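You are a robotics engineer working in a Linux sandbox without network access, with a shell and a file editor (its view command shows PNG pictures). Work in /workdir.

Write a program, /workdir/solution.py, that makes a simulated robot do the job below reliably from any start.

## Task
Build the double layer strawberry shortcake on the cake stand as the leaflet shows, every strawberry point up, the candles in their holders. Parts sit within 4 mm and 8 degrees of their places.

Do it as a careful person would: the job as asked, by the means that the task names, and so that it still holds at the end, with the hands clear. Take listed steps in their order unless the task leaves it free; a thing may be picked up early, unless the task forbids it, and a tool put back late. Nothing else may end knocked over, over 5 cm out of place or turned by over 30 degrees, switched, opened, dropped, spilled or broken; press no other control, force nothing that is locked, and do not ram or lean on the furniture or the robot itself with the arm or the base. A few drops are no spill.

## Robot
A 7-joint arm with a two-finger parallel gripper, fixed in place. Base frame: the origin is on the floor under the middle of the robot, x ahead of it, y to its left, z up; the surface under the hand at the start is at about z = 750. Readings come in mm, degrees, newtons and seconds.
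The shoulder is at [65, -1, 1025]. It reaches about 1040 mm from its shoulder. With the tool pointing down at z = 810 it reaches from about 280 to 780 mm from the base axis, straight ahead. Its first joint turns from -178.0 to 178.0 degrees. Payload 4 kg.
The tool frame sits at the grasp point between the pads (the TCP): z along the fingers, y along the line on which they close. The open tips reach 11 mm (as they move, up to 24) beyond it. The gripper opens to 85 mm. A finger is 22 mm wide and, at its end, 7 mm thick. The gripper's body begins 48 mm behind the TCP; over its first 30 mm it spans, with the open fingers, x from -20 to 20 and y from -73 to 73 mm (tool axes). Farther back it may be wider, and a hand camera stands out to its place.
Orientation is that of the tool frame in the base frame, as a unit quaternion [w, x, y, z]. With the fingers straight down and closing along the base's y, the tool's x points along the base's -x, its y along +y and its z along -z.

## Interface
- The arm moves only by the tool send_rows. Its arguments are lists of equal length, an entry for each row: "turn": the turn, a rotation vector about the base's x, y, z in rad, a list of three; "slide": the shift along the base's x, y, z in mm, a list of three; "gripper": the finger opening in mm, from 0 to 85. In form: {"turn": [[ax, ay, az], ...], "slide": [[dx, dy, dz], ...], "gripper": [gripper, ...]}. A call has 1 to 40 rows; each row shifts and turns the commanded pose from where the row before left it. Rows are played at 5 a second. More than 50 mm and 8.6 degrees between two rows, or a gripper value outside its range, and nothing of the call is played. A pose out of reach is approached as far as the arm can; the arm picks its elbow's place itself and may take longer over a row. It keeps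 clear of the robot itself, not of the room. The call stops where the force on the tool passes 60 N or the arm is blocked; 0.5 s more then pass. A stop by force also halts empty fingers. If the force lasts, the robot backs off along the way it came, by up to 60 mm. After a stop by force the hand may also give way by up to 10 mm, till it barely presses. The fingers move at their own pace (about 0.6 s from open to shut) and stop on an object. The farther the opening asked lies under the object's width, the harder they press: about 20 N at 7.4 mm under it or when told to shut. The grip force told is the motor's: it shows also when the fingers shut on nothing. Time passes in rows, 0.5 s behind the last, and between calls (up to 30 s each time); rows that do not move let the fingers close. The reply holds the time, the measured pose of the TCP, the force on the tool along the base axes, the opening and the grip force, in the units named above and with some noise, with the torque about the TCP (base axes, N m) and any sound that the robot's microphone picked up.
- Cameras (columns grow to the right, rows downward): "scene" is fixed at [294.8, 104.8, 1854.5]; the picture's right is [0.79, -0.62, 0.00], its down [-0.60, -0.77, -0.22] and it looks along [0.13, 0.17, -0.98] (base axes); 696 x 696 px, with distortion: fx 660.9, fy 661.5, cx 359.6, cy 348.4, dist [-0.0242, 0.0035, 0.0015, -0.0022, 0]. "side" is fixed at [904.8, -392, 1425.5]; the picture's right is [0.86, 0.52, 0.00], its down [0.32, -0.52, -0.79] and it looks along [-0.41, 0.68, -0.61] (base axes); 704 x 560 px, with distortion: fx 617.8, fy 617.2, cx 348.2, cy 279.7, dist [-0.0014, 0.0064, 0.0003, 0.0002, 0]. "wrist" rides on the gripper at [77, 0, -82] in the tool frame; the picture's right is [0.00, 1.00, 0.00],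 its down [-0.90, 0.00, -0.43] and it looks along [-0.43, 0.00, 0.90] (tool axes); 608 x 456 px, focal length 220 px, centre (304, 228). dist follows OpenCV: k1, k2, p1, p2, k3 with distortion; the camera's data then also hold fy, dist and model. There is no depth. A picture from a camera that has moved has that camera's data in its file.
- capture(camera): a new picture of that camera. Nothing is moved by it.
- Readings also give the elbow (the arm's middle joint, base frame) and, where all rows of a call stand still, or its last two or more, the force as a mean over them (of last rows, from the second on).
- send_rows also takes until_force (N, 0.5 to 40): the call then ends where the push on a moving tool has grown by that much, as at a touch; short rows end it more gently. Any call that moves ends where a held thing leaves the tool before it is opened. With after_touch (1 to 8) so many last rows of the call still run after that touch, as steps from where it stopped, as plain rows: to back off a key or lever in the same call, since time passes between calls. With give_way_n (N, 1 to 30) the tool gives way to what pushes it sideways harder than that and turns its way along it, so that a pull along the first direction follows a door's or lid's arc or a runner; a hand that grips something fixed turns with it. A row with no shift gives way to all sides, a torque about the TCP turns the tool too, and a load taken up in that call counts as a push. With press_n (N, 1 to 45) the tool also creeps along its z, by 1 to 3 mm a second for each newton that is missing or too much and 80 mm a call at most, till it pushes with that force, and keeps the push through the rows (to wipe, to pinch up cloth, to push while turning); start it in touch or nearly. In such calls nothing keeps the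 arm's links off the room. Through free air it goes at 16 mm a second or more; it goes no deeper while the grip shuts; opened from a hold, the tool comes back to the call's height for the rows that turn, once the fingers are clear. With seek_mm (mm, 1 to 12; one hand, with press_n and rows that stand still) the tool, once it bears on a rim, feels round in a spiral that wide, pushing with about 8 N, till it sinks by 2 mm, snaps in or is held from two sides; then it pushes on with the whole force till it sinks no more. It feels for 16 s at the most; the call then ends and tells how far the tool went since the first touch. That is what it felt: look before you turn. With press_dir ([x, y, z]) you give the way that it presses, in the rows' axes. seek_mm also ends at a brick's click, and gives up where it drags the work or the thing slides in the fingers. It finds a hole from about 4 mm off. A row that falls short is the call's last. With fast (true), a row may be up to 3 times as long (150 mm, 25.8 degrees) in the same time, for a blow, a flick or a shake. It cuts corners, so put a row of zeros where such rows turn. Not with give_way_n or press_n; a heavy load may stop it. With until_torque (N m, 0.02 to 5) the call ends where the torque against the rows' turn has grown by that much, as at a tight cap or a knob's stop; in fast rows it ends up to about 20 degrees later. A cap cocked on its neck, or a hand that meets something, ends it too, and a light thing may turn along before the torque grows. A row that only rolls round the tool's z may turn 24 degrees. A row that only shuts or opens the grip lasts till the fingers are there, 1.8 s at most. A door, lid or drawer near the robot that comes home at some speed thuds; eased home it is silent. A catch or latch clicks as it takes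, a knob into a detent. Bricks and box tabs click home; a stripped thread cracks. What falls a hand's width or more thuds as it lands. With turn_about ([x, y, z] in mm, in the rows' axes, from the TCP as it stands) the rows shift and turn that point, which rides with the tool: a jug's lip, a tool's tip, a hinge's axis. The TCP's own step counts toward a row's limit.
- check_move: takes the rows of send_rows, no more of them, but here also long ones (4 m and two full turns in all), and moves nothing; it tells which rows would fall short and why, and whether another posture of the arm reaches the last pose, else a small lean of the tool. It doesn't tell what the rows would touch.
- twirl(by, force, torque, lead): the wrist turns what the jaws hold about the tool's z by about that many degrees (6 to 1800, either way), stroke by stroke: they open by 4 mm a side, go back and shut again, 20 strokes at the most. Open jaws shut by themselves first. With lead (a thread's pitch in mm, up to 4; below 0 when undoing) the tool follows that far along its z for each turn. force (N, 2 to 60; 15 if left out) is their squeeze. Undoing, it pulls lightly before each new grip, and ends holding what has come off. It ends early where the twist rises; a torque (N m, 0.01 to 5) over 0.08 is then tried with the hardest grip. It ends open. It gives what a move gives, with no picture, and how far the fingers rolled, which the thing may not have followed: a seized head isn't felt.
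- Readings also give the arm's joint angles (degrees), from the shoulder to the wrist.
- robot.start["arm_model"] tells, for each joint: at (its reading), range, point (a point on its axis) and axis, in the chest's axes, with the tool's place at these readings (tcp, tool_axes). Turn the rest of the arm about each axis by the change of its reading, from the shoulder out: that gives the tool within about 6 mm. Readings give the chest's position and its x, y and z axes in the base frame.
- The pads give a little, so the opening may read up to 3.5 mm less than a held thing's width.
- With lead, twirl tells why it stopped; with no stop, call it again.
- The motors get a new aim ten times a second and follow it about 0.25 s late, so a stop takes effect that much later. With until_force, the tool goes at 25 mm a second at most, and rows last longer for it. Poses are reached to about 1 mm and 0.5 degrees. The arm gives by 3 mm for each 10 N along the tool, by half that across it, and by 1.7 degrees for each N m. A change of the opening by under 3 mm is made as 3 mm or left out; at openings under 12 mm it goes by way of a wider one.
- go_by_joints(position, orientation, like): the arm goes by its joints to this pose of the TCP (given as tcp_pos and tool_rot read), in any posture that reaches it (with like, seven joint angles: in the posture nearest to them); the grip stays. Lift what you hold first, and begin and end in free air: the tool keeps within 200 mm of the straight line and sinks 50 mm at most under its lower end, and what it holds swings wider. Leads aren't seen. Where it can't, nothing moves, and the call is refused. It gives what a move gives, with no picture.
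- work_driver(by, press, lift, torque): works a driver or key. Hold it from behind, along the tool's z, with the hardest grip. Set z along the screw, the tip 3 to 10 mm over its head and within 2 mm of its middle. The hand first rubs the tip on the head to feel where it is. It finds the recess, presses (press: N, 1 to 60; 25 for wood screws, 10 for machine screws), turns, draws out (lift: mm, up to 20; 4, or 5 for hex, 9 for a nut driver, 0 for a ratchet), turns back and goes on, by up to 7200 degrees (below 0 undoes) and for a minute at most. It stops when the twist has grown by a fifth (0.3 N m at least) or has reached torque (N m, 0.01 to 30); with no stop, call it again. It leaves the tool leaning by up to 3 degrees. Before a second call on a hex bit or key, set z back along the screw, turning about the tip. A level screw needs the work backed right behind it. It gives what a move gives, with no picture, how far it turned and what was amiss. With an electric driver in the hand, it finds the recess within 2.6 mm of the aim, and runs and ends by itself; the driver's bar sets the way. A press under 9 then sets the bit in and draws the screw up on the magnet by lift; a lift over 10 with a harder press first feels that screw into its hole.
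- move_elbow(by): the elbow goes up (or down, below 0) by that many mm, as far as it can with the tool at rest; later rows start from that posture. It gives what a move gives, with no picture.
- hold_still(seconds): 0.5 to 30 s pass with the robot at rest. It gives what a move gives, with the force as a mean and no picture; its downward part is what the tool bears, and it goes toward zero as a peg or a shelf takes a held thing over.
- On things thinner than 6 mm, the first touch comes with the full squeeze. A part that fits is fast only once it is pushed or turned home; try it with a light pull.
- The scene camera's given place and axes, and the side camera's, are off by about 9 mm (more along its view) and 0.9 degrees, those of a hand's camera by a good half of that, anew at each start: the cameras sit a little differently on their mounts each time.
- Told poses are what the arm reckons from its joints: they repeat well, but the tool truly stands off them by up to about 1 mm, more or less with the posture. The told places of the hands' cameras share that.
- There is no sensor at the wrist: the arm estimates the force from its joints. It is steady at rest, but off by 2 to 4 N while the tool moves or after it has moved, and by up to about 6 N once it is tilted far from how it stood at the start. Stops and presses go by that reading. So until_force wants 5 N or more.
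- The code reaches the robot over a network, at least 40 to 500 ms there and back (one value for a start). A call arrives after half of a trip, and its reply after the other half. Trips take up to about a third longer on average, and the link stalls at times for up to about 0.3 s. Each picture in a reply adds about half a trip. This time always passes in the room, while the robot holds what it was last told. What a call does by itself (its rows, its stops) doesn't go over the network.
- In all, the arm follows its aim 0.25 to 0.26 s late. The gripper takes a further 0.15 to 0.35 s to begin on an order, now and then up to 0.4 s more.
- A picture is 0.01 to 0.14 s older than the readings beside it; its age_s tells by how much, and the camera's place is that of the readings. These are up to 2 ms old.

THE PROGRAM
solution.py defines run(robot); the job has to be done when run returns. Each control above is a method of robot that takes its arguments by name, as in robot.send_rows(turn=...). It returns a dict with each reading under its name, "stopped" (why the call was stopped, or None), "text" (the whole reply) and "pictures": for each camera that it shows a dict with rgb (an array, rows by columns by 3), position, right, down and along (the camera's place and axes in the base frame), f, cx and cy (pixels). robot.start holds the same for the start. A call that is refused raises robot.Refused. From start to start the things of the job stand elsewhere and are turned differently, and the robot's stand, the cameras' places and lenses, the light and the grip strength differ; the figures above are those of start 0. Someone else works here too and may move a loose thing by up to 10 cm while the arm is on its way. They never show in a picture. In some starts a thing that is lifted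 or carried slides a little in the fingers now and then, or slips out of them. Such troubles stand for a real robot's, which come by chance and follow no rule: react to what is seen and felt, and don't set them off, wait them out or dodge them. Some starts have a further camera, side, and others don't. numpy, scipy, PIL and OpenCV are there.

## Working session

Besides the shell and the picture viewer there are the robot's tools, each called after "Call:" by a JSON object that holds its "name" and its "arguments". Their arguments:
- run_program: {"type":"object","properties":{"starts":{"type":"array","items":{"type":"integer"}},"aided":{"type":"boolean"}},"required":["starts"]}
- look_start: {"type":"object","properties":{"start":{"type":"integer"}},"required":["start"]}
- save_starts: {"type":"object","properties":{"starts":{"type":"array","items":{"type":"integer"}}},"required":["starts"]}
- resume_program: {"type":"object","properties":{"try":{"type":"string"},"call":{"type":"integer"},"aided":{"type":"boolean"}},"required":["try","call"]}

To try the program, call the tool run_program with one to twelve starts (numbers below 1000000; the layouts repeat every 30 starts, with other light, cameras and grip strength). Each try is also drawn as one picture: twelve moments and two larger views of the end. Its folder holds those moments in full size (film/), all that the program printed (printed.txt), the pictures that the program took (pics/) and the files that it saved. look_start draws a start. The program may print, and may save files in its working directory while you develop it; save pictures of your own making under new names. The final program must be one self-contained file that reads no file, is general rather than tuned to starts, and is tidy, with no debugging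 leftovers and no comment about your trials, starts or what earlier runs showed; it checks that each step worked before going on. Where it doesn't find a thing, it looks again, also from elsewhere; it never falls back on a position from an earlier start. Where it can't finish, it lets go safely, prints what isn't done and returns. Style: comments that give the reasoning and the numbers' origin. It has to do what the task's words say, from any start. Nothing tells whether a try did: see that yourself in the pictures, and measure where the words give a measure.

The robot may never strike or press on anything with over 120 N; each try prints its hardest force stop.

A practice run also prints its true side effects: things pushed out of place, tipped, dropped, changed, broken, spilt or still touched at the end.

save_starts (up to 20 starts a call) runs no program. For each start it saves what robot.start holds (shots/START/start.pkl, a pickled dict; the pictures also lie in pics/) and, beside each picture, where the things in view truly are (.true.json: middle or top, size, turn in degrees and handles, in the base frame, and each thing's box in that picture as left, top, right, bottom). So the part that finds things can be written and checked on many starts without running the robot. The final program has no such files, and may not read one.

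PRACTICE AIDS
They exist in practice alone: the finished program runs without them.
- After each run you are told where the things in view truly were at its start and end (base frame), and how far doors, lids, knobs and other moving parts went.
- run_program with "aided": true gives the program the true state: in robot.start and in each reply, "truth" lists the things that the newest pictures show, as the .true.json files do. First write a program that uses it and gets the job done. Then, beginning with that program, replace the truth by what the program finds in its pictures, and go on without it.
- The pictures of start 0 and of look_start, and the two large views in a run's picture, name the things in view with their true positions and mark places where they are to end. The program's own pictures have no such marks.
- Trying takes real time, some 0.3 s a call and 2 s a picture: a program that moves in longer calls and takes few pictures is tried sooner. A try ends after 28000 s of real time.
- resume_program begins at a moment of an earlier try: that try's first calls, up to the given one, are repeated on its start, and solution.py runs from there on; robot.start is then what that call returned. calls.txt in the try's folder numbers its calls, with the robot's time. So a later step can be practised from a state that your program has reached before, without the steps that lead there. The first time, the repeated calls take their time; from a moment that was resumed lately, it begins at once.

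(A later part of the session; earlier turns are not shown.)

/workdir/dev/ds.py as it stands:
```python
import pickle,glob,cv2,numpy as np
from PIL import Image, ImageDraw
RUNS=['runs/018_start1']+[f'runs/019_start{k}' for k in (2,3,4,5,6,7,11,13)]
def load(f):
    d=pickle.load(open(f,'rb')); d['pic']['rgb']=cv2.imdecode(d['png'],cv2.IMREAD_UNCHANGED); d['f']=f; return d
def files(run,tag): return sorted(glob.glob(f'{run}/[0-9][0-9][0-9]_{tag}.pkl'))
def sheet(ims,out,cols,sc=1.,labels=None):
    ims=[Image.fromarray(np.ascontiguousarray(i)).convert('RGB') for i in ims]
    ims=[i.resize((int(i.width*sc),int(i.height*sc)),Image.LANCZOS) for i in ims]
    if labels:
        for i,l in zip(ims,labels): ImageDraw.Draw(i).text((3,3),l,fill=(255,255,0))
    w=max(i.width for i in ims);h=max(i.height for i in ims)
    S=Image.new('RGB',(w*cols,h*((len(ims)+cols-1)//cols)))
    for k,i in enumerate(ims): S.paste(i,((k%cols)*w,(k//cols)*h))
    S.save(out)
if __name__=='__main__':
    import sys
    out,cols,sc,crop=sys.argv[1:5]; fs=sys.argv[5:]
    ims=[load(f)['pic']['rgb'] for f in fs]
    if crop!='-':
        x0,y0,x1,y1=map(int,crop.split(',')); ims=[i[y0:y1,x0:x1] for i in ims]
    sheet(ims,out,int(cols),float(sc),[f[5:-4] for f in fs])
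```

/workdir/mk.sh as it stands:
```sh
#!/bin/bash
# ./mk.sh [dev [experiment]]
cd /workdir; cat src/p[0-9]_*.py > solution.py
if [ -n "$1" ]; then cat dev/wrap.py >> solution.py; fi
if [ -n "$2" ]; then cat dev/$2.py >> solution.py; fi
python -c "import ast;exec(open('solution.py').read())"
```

Call:
{"name": "run_program", "arguments": {"starts": [30,40,43,125,45,91], "aided": true}}

```text
start 30: the program ran to its end; ended at 115 s after 40 calls; force stops 0; side effects: none; picture: runs/078_start30/film.png
truly, at the start (base frame, mm): cake stand middle [547.0, 365.0, 777.0], turned -45.0 degrees; bottom sponge layer middle [363.0, 584.0, 825.0], turned -35.0 degrees; top sponge layer middle [767.0, 181.0, 816.0], turned -35.0 degrees; hulled strawberry middle [298.0, 349.0, 777.0], turned -45.0 degrees; hulled strawberry middle [319.0, 421.0, 777.0], turned 2.0 degrees; hulled strawberry middle [244.0, 397.0, 777.0], turned 49.0 degrees; hulled strawberry middle [268.0, 471.0, 777.0], turned 96.0 degrees; hulled strawberry middle [197.0, 451.0, 777.0], turned 143.0 degrees; hulled strawberry middle [212.0, 518.0, 777.0], turned -170.0 degrees; hulled strawberry middle [148.0, 504.0, 777.0], turned -123.0 degrees; hulled strawberry middle [530.0, 114.0, 777.0], turned -76.0 degrees; hulled strawberry middle [600.0, 133.0, 777.0], turned -29.0 degrees; hulled strawberry middle [585.0, 67.0, 777.0], turned 18.0 degrees; hulled strawberry middle [650.0, 81.0, 777.0], turned 65.0 degrees; hulled strawberry middle [633.0, 14.0, 777.0], turned 112.0 degrees; hulled strawberry middle [705.0, 34.0, 777.0], turned 159.0 degrees
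truly, at the end (base frame, mm): cake stand middle [547.0, 365.0, 777.0], turned -45.0 degrees; bottom sponge layer middle [544.0, 363.0, 821.0], turned -43.0 degrees; top sponge layer middle [767.0, 181.0, 816.0], turned -35.0 degrees; hulled strawberry middle [298.0, 349.0, 777.0], turned -45.0 degrees; hulled strawberry middle [319.0, 421.0, 777.0], turned 2.0 degrees; hulled strawberry middle [244.0, 397.0, 777.0], turned 49.0 degrees; hulled strawberry middle [268.0, 471.0, 777.0], turned 96.0 degrees; hulled strawberry middle [197.0, 451.0, 777.0], turned 143.0 degrees; hulled strawberry middle [213.0, 518.0, 777.0], turned -170.0 degrees; hulled strawberry middle [148.0, 504.0, 777.0], turned -123.0 degrees; hulled strawberry middle [530.0, 114.0, 777.0], turned -76.0 degrees; hulled strawberry middle [600.0, 133.0, 777.0], turned -29.0 degrees; hulled strawberry middle [585.0, 67.0, 777.0], turned 18.0 degrees; hulled strawberry middle [650.0, 81.0, 777.0], turned 65.0 degrees; hulled strawberry middle [633.0, 14.0, 777.0], turned 112.0 degrees; hulled strawberry middle [705.0, 34.0, 777.0], turned 159.0 degrees

start 40: the program ran to its end; ended at 126 s after 40 calls; force stops 0; side effects: none; picture: runs/078_start40/film.png
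truly, at the start (base frame, mm): cake stand middle [556.0, 353.0, 777.0], turned -45.0 degrees; bottom sponge layer middle [372.0, 572.0, 825.0], turned -35.0 degrees; top sponge layer middle [775.0, 170.0, 816.0], turned -35.0 degrees; hulled strawberry middle [306.0, 337.0, 777.0], turned -45.0 degrees; hulled strawberry middle [327.0, 409.0, 777.0], turned 2.0 degrees; hulled strawberry middle [252.0, 385.0, 777.0], turned 49.0 degrees; hulled strawberry middle [276.0, 459.0, 777.0], turned 96.0 degrees; hulled strawberry middle [205.0, 439.0, 777.0], turned 143.0 degrees; hulled strawberry middle [221.0, 506.0, 777.0], turned -170.0 degrees; hulled strawberry middle [156.0, 492.0, 777.0], turned -123.0 degrees; hulled strawberry middle [539.0, 103.0, 777.0], turned -76.0 degrees; hulled strawberry middle [609.0, 122.0, 777.0], turned -29.0 degrees; hulled strawberry middle [594.0, 56.0, 777.0], turned 18.0 degrees; hulled strawberry middle [659.0, 70.0, 777.0], turned 65.0 degrees; hulled strawberry middle [643.0, 3.0, 777.0], turned 112.0 degrees; hulled strawberry middle [714.0, 23.0, 777.0], turned 159.0 degrees
truly, at the end (base frame, mm): cake stand middle [556.0, 353.0, 777.0], turned -45.0 degrees; bottom sponge layer middle [549.0, 352.0, 821.0], turned -41.0 degrees; top sponge layer middle [775.0, 170.0, 816.0], turned -35.0 degrees; hulled strawberry middle [306.0, 337.0, 777.0], turned -45.0 degrees; hulled strawberry middle [327.0, 409.0, 777.0], turned 2.0 degrees; hulled strawberry middle [252.0, 385.0, 777.0], turned 49.0 degrees; hulled strawberry middle [276.0, 459.0, 777.0], turned 96.0 degrees; hulled strawberry middle [205.0, 439.0, 777.0], turned 143.0 degrees; hulled strawberry middle [221.0, 506.0, 777.0], turned -170.0 degrees; hulled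 strawberry middle [156.0, 492.0, 777.0], turned -123.0 degrees; hulled strawberry middle [539.0, 103.0, 777.0], turned -76.0 degrees; hulled strawberry middle [609.0, 122.0, 777.0], turned -29.0 degrees; hulled strawberry middle [594.0, 56.0, 777.0], turned 18.0 degrees; hulled strawberry middle [659.0, 70.0, 777.0], turned 65.0 degrees; hulled strawberry middle [643.0, 3.0, 777.0], turned 112.0 degrees; hulled strawberry middle [714.0, 23.0, 777.0], turned 159.0 degrees

start 43: the program ran to its end; ended at 123 s after 40 calls; force stops 0; side effects: none; picture: runs/078_start43/film.png
truly, at the start (base frame, mm): cake stand middle [547.0, 365.0, 777.0], turned -45.0 degrees; bottom sponge layer middle [363.0, 584.0, 825.0], turned -35.0 degrees; top sponge layer middle [767.0, 181.0, 816.0], turned -35.0 degrees; hulled strawberry middle [298.0, 349.0, 777.0], turned -45.0 degrees; hulled strawberry middle [319.0, 421.0, 777.0], turned 2.0 degrees; hulled strawberry middle [244.0, 397.0, 777.0], turned 49.0 degrees; hulled strawberry middle [268.0, 471.0, 777.0], turned 96.0 degrees; hulled strawberry middle [197.0, 451.0, 777.0], turned 143.0 degrees; hulled strawberry middle [212.0, 518.0, 777.0], turned -170.0 degrees; hulled strawberry middle [148.0, 504.0, 777.0], turned -123.0 degrees; hulled strawberry middle [530.0, 114.0, 777.0], turned -76.0 degrees; hulled strawberry middle [600.0, 133.0, 777.0], turned -29.0 degrees; hulled strawberry middle [585.0, 67.0, 777.0], turned 18.0 degrees; hulled strawberry middle [650.0, 81.0, 777.0], turned 65.0 degrees; hulled strawberry middle [633.0, 14.0, 777.0], turned 112.0 degrees; hulled strawberry middle [705.0, 34.0, 777.0], turned 159.0 degrees
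truly, at the end (base frame, mm): cake stand middle [547.0, 365.0, 777.0], turned -45.0 degrees; bottom sponge layer middle [543.0, 363.0, 821.0], turned -41.0 degrees; top sponge layer middle [767.0, 181.0, 816.0], turned -35.0 degrees; hulled strawberry middle [298.0, 349.0, 777.0], turned -45.0 degrees; hulled strawberry middle [319.0, 421.0, 777.0], turned 2.0 degrees; hulled strawberry middle [244.0, 397.0, 777.0], turned 49.0 degrees; hulled strawberry middle [268.0, 471.0, 777.0], turned 96.0 degrees; hulled strawberry middle [197.0, 451.0, 777.0], turned 143.0 degrees; hulled strawberry middle [213.0, 518.0, 777.0], turned -170.0 degrees; hulled strawberry middle [148.0, 504.0, 777.0], turned -123.0 degrees; hulled strawberry middle [530.0, 114.0, 777.0], turned -76.0 degrees; hulled strawberry middle [600.0, 133.0, 777.0], turned -29.0 degrees; hulled strawberry middle [585.0, 67.0, 777.0], turned 18.0 degrees; hulled strawberry middle [650.0, 81.0, 777.0], turned 65.0 degrees; hulled strawberry middle [633.0, 14.0, 777.0], turned 112.0 degrees; hulled strawberry middle [705.0, 34.0, 777.0], turned 159.0 degrees

start 125: the program ran to its end; ended at 121 s after 40 calls; force stops 0; side effects: none; picture: runs/078_start125/film.png
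truly, at the start (base frame, mm): cake stand middle [539.0, 379.0, 777.0], turned -45.0 degrees; bottom sponge layer middle [355.0, 598.0, 825.0], turned -35.0 degrees; top sponge layer middle [758.0, 195.0, 816.0], turned -35.0 degrees; hulled strawberry middle [289.0, 363.0, 777.0], turned -45.0 degrees; hulled strawberry middle [311.0, 435.0, 777.0], turned 2.0 degrees; hulled strawberry middle [236.0, 411.0, 777.0], turned 49.0 degrees; hulled strawberry middle [259.0, 485.0, 777.0], turned 96.0 degrees; hulled strawberry middle [188.0, 465.0, 777.0], turned 143.0 degrees; hulled strawberry middle [204.0, 532.0, 777.0], turned -170.0 degrees; hulled strawberry middle [139.0, 518.0, 777.0], turned -123.0 degrees; hulled strawberry middle [521.0, 128.0, 777.0], turned -76.0 degrees; hulled strawberry middle [591.0, 147.0, 777.0], turned -29.0 degrees; hulled strawberry middle [576.0, 81.0, 777.0], turned 18.0 degrees; hulled strawberry middle [641.0, 95.0, 777.0], turned 65.0 degrees; hulled strawberry middle [625.0, 28.0, 777.0], turned 112.0 degrees; hulled strawberry middle [696.0, 48.0, 777.0], turned 159.0 degrees
truly, at the end (base frame, mm): cake stand middle [539.0, 379.0, 777.0], turned -45.0 degrees; bottom sponge layer middle [535.0, 379.0, 821.0], turned -43.0 degrees; top sponge layer middle [758.0, 195.0, 816.0], turned -35.0 degrees; hulled strawberry middle [289.0, 363.0, 777.0], turned -45.0 degrees; hulled strawberry middle [311.0, 435.0, 777.0], turned 2.0 degrees; hulled strawberry middle [236.0, 411.0, 777.0], turned 49.0 degrees; hulled strawberry middle [259.0, 485.0, 777.0], turned 96.0 degrees; hulled strawberry middle [188.0, 465.0, 777.0], turned 143.0 degrees; hulled strawberry middle [204.0, 532.0, 777.0], turned -170.0 degrees; hulled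 strawberry middle [140.0, 518.0, 777.0], turned -123.0 degrees; hulled strawberry middle [521.0, 128.0, 777.0], turned -76.0 degrees; hulled strawberry middle [591.0, 147.0, 777.0], turned -29.0 degrees; hulled strawberry middle [576.0, 81.0, 777.0], turned 18.0 degrees; hulled strawberry middle [641.0, 95.0, 777.0], turned 65.0 degrees; hulled strawberry middle [625.0, 28.0, 777.0], turned 112.0 degrees; hulled strawberry middle [696.0, 48.0, 777.0], turned 159.0 degrees

start 45: the program ran to its end; ended at 125 s after 40 calls; force stops 0; side effects: none; picture: runs/078_start45/film.png
truly, at the start (base frame, mm): cake stand middle [541.0, 374.0, 777.0], turned -46.0 degrees; bottom sponge layer middle [361.0, 596.0, 825.0], turned -36.0 degrees; top sponge layer middle [758.0, 186.0, 816.0], turned -36.0 degrees; hulled strawberry middle [291.0, 361.0, 777.0], turned -46.0 degrees; hulled strawberry middle [314.0, 433.0, 777.0], turned 1.0 degrees; hulled strawberry middle [238.0, 410.0, 777.0], turned 48.0 degrees; hulled strawberry middle [263.0, 484.0, 777.0], turned 95.0 degrees; hulled strawberry middle [192.0, 465.0, 777.0], turned 142.0 degrees; hulled strawberry middle [209.0, 532.0, 777.0], turned -171.0 degrees; hulled strawberry middle [144.0, 519.0, 777.0], turned -124.0 degrees; hulled strawberry middle [520.0, 123.0, 777.0], turned -77.0 degrees; hulled strawberry middle [590.0, 141.0, 777.0], turned -30.0 degrees; hulled strawberry middle [574.0, 75.0, 777.0], turned 17.0 degrees; hulled strawberry middle [639.0, 88.0, 777.0], turned 64.0 degrees; hulled strawberry middle [622.0, 21.0, 777.0], turned 111.0 degrees; hulled strawberry middle [693.0, 41.0, 777.0], turned 158.0 degrees
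truly, at the end (base frame, mm): cake stand middle [541.0, 373.0, 777.0], turned -46.0 degrees; bottom sponge layer middle [539.0, 373.0, 821.0], turned -44.0 degrees; top sponge layer middle [758.0, 186.0, 816.0], turned -36.0 degrees; hulled strawberry middle [291.0, 361.0, 777.0], turned -46.0 degrees; hulled strawberry middle [314.0, 433.0, 777.0], turned 1.0 degrees; hulled strawberry middle [238.0, 410.0, 777.0], turned 48.0 degrees; hulled strawberry middle [263.0, 484.0, 777.0], turned 95.0 degrees; hulled strawberry middle [192.0, 465.0, 777.0], turned 142.0 degrees; hulled strawberry middle [209.0, 532.0, 777.0], turned -171.0 degrees; hulled strawberry middle [144.0, 519.0, 777.0], turned -124.0 degrees; hulled strawberry middle [520.0, 123.0, 777.0], turned -77.0 degrees; hulled strawberry middle [590.0, 141.0, 777.0], turned -30.0 degrees; hulled strawberry middle [574.0, 75.0, 777.0], turned 17.0 degrees; hulled strawberry middle [639.0, 88.0, 777.0], turned 64.0 degrees; hulled strawberry middle [622.0, 21.0, 777.0], turned 111.0 degrees; hulled strawberry middle [693.0, 41.0, 777.0], turned 158.0 degrees

start 91: the program ran to its end; ended at 112 s after 40 calls; force stops 0; side effects: none; picture: runs/078_start91/film.png
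truly, at the start (base frame, mm): cake stand middle [544.0, 365.0, 777.0], turned -45.0 degrees; bottom sponge layer middle [361.0, 585.0, 825.0], turned -35.0 degrees; top sponge layer middle [763.0, 181.0, 816.0], turned -35.0 degrees; hulled strawberry middle [295.0, 349.0, 777.0], turned -45.0 degrees; hulled strawberry middle [316.0, 421.0, 777.0], turned 2.0 degrees; hulled strawberry middle [241.0, 397.0, 777.0], turned 49.0 degrees; hulled strawberry middle [265.0, 472.0, 777.0], turned 96.0 degrees; hulled strawberry middle [194.0, 452.0, 777.0], turned 143.0 degrees; hulled strawberry middle [210.0, 519.0, 777.0], turned -170.0 degrees; hulled strawberry middle [145.0, 505.0, 777.0], turned -123.0 degrees; hulled strawberry middle [526.0, 114.0, 777.0], turned -76.0 degrees; hulled strawberry middle [596.0, 133.0, 777.0], turned -29.0 degrees; hulled strawberry middle [581.0, 67.0, 777.0], turned 18.0 degrees; hulled strawberry middle [646.0, 81.0, 777.0], turned 65.0 degrees; hulled strawberry middle [630.0, 14.0, 777.0], turned 112.0 degrees; hulled strawberry middle [701.0, 34.0, 777.0], turned 159.0 degrees
truly, at the end (base frame, mm): cake stand middle [544.0, 365.0, 777.0], turned -45.0 degrees; bottom sponge layer middle [538.0, 364.0, 821.0], turned -41.0 degrees; top sponge layer middle [763.0, 181.0, 816.0], turned -35.0 degrees; hulled strawberry middle [295.0, 349.0, 777.0], turned -45.0 degrees; hulled strawberry middle [316.0, 421.0, 777.0], turned 2.0 degrees; hulled strawberry middle [241.0, 397.0, 777.0], turned 49.0 degrees; hulled strawberry middle [265.0, 472.0, 777.0], turned 96.0 degrees; hulled strawberry middle [194.0, 452.0, 777.0], turned 143.0 degrees; hulled strawberry middle [210.0, 519.0, 777.0], turned -170.0 degrees; hulled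 strawberry middle [145.0, 505.0, 777.0], turned -123.0 degrees; hulled strawberry middle [526.0, 114.0, 777.0], turned -76.0 degrees; hulled strawberry middle [596.0, 133.0, 777.0], turned -29.0 degrees; hulled strawberry middle [581.0, 67.0, 777.0], turned 18.0 degrees; hulled strawberry middle [646.0, 81.0, 777.0], turned 65.0 degrees; hulled strawberry middle [630.0, 14.0, 777.0], turned 112.0 degrees; hulled strawberry middle [701.0, 34.0, 777.0], turned 159.0 degrees
```

```bash
cd /workdir && for d in runs/078_*; do echo $d $(grep -h trial $d/log.txt); done
```

```text
runs/078_start125 trial len 286 yaw 10 t96 20.5/7.0 t104 20.2/7.1 t109 20.5/7.0 sq 0.5 off [-4.3 -0.1 0. ] 1.8
runs/078_start30 trial len 286 yaw 10 t92 20.8/9.9 t100 20.1/7.3 t104 20.5/8.5 sq 2.7 off [-3.9 -1.8 0. ] 2.2
runs/078_start40 trial len 286 yaw 10 t100 20.3/6.8 t109 20.0/6.6 t114 20.3/7.5 sq 1.8 off [-7.5 -2. 0. ] 4.0
runs/078_start43 trial len 286 yaw 10 t98 20.5/10.2 t107 20.5/6.2 t112 20.5/6.1 sq 2.0 off [-5.3 -2.7 0. ] 3.6
runs/078_start45 trial len 287 yaw 10 t100 20.4/10.8 t109 20.4/7.5 t113 20.4/7.9 sq 0.7 off [-2.6 -0. 0. ] 1.9
runs/078_start91 trial len 286 yaw 10 t88 20.3/10.2 t97 20.3/6.3 t101 20.3/6.7 sq 2.0 off [-6.6 -1.7 0. ] 4.4
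```

View /workdir/runs/078_start40/film.png

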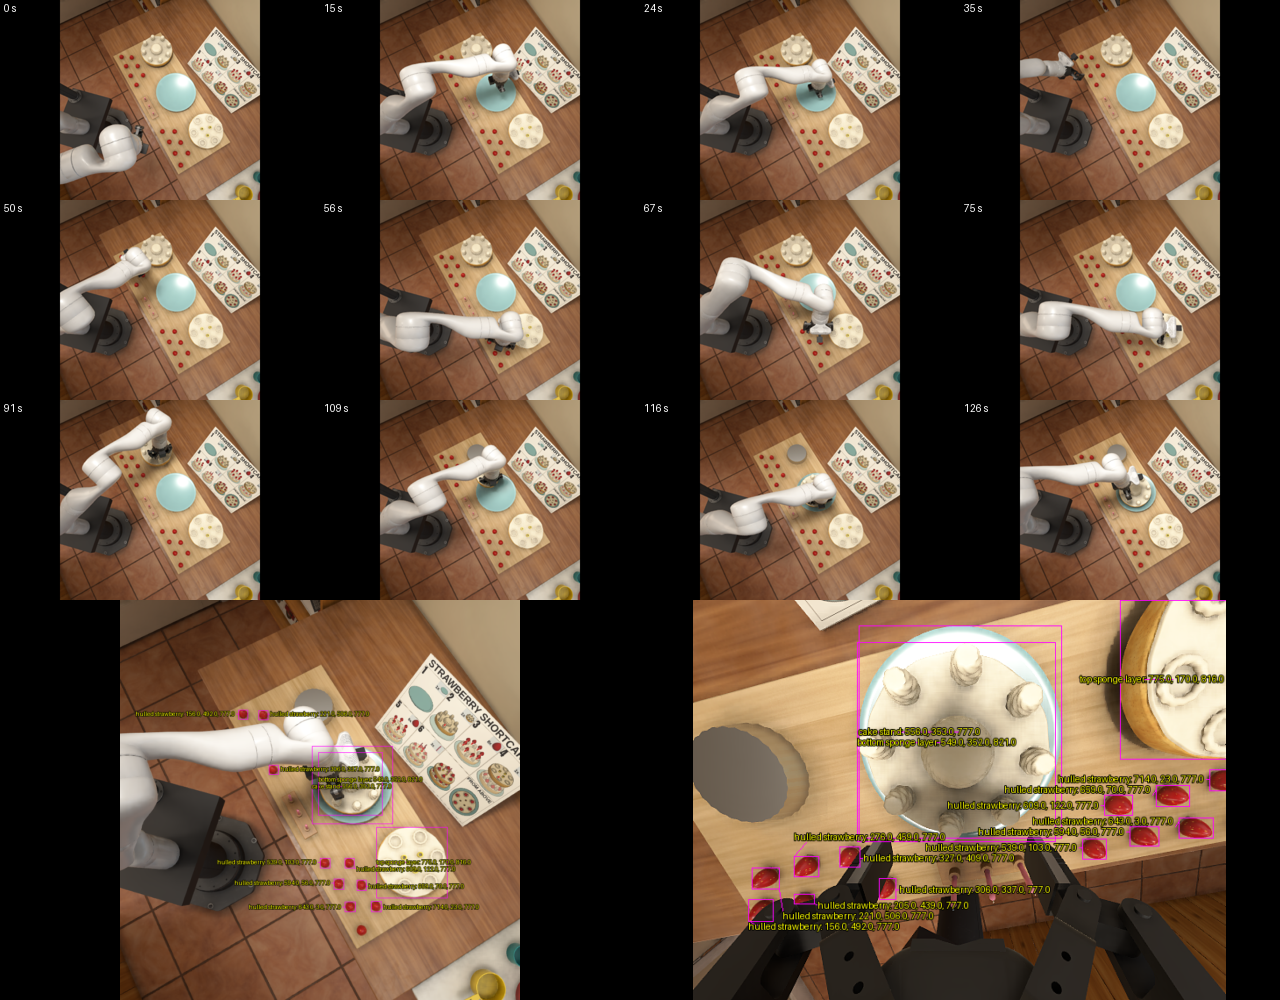

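```bash
cd /workdir && cat dev/tin2.py | head -30; cat dev/score.py; ls runs/078_start40 runs/078_start40/film
```

```text
import sys; sys.path.insert(0,'dev')
from ds import *; from geo import *
ims=[];lab=[]
for run in sys.argv[1:]:
  d0=load(files(run,'bottom')[0])
  for f in files(run,'s')+files(run,'bottom_on'):
    d=load(f); p=d['pic']
    B=np.array([t for t in d0['truth'] if 'bottom' in t['name']][0]['centre']); S=np.array([t for t in d0['truth'] if 'stand' in t['name']][0]['centre'])
    u=(S-B)[:2]; u=u/np.linalg.norm(u); v=np.array([-u[1],u[0]])
    g=np.arange(-110,200); h=np.arange(110,-110,-1); X,Y=np.meshgrid(g,h)
    P=np.dstack([B[0]+X*u[0]+Y*v[0],B[1]+X*u[1]+Y*v[1],np.full(X.shape,790.)])
    q=(P-p['position'])@camR(p); m=(q[...,:2]/q[...,2:]*p['f']+[p['cx']-.5,p['cy']-.5]).astype(np.float32)
    im=cv2.remap(p['rgb'],m[...,0],m[...,1],cv2.INTER_LINEAR); cv2.circle(im,(110,110),62,(0,255,0),1); ims.append(im); lab.append(f[5:])
sheet(ims,'view/a.png',4,1,lab)
import pickle,glob,sys,numpy as np,re
def flat(a,r): return r*np.array([np.cos(np.radians(a)),np.sin(np.radians(a))])
def state(fs):
    "latest truth of each place"
    out={}
    for f in fs:
        T=pickle.load(open(f,'rb')).get('truth') or []
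        st=[t for t in T if 'stand' in t['name']]
        if st: out['stand']=st[0]
        if 'stand' not in out: continue
        c=np.array(out['stand']['centre'][:2]); h=out['stand']['yaw']
        for t in T:
            p=np.array(t['centre'][:2]); z=t['centre'][2]
            if 'sponge' in t['name']: out[t['name'][:3]]=(p-c,t['yaw']-h,t['tilt'],z)
            if 'straw' in t['name']:
                for key,z0,n,r in (('L',840,8,76),('U',911,6,72)):
                    d=[p-c-flat(h+360/n*k,r) for k in range(n)]; k=int(np.argmin(np.linalg.norm(d,axis=1)))
                    if abs(z-z0)<5 and np.linalg.norm(d[k])<20: out[key+str(k)]=(d[k],t['tilt'],z)
    return out
for r in sys.argv[1:]:
    fs=sorted(glob.glob(r+'/[0-9]*.pkl')); cut=[k for k,f in enumerate(fs) if 'pinch_holder' in f]
    a=state(fs[:cut[0]+1]) if cut else {}; b=state(fs); log=open(r+'/log.txt').read()
    f=lambda s,k,n:' '.join((f'{np.linalg.norm(s[k+str(j)][0]):.1f}'+(f'/{s[k+str(j)][1]}' if s[k+str(j)][1] else '')) if k+str(j) in s else '-' for j in range(n))
    print(r[5:],'bot',b['bot'][:2],'top',b['top'][:3],'str',re.findall(r'strength (\S+)',log),'nudges',log.count('> nudge'),'raise',log.count('RAISE'),'stop',log.count('STOP'))
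    print('    before',f(a,'L',8),'| after',f(b,'L',8),'| upper',f(b,'U',6))
runs/078_start40:
001_overview.pkl
002_feel_height.pkl
003_calibrate_camera.pkl
004_calibrate_camera.pkl
005_calibrate_camera.pkl
006_calibrate_camera.pkl
007_calibrate_camera.pkl
008_calibrate_camera.pkl
009_find_layer.pkl
010_find_stand.pkl
011_find_layer.pkl
012_draw_bottom.pkl
013_find_stand.pkl
014_find_layer.pkl
calls.txt
film
film.png
log.txt
pics
printed.txt
solution.py

runs/078_start40/film:
00_0s.png
01_15s.png
02_24s.png
03_35s.png
04_50s.png
05_56s.png
06_67s.png
07_75s.png
08_91s.png
09_109s.png
10_116s.png
11_126s.png
```

```bash
cd /workdir && sed -e "s/files(run,'bottom')\[0\]/files(run,'draw_bottom')[0]/" -e "s/files(run,'s')+files(run,'bottom_on')/files(run,'find_stand')[-1:]/" dev/tin2.py > dev/tin3.py && cat dev/ds.py | head -20 && python dev/tin3.py runs/078_*
```

```text
import pickle,glob,cv2,numpy as np
from PIL import Image, ImageDraw
RUNS=['runs/018_start1']+[f'runs/019_start{k}' for k in (2,3,4,5,6,7,11,13)]
def load(f):
    d=pickle.load(open(f,'rb')); d['pic']['rgb']=cv2.imdecode(d['png'],cv2.IMREAD_UNCHANGED); d['f']=f; return d
def files(run,tag): return sorted(glob.glob(f'{run}/[0-9][0-9][0-9]_{tag}.pkl'))
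def sheet(ims,out,cols,sc=1.,labels=None):
    ims=[Image.fromarray(np.ascontiguousarray(i)).convert('RGB') for i in ims]
    ims=[i.resize((int(i.width*sc),int(i.height*sc)),Image.LANCZOS) for i in ims]
    if labels:
        for i,l in zip(ims,labels): ImageDraw.Draw(i).text((3,3),l,fill=(255,255,0))
    w=max(i.width for i in ims);h=max(i.height for i in ims)
    S=Image.new('RGB',(w*cols,h*((len(ims)+cols-1)//cols)))
    for k,i in enumerate(ims): S.paste(i,((k%cols)*w,(k//cols)*h))
    S.save(out)
if __name__=='__main__':
    import sys
    out,cols,sc,crop=sys.argv[1:5]; fs=sys.argv[5:]
    ims=[load(f)['pic']['rgb'] for f in fs]
    if crop!='-':
```

View /workdir/view/a.png

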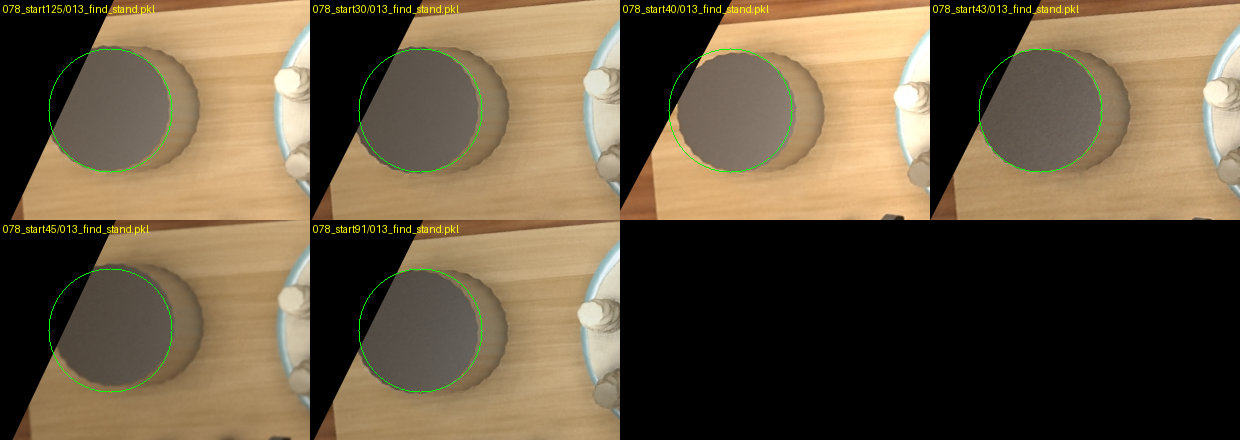

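```bash
cd /workdir && ./mk.sh dev
```

```text
(no output)
```

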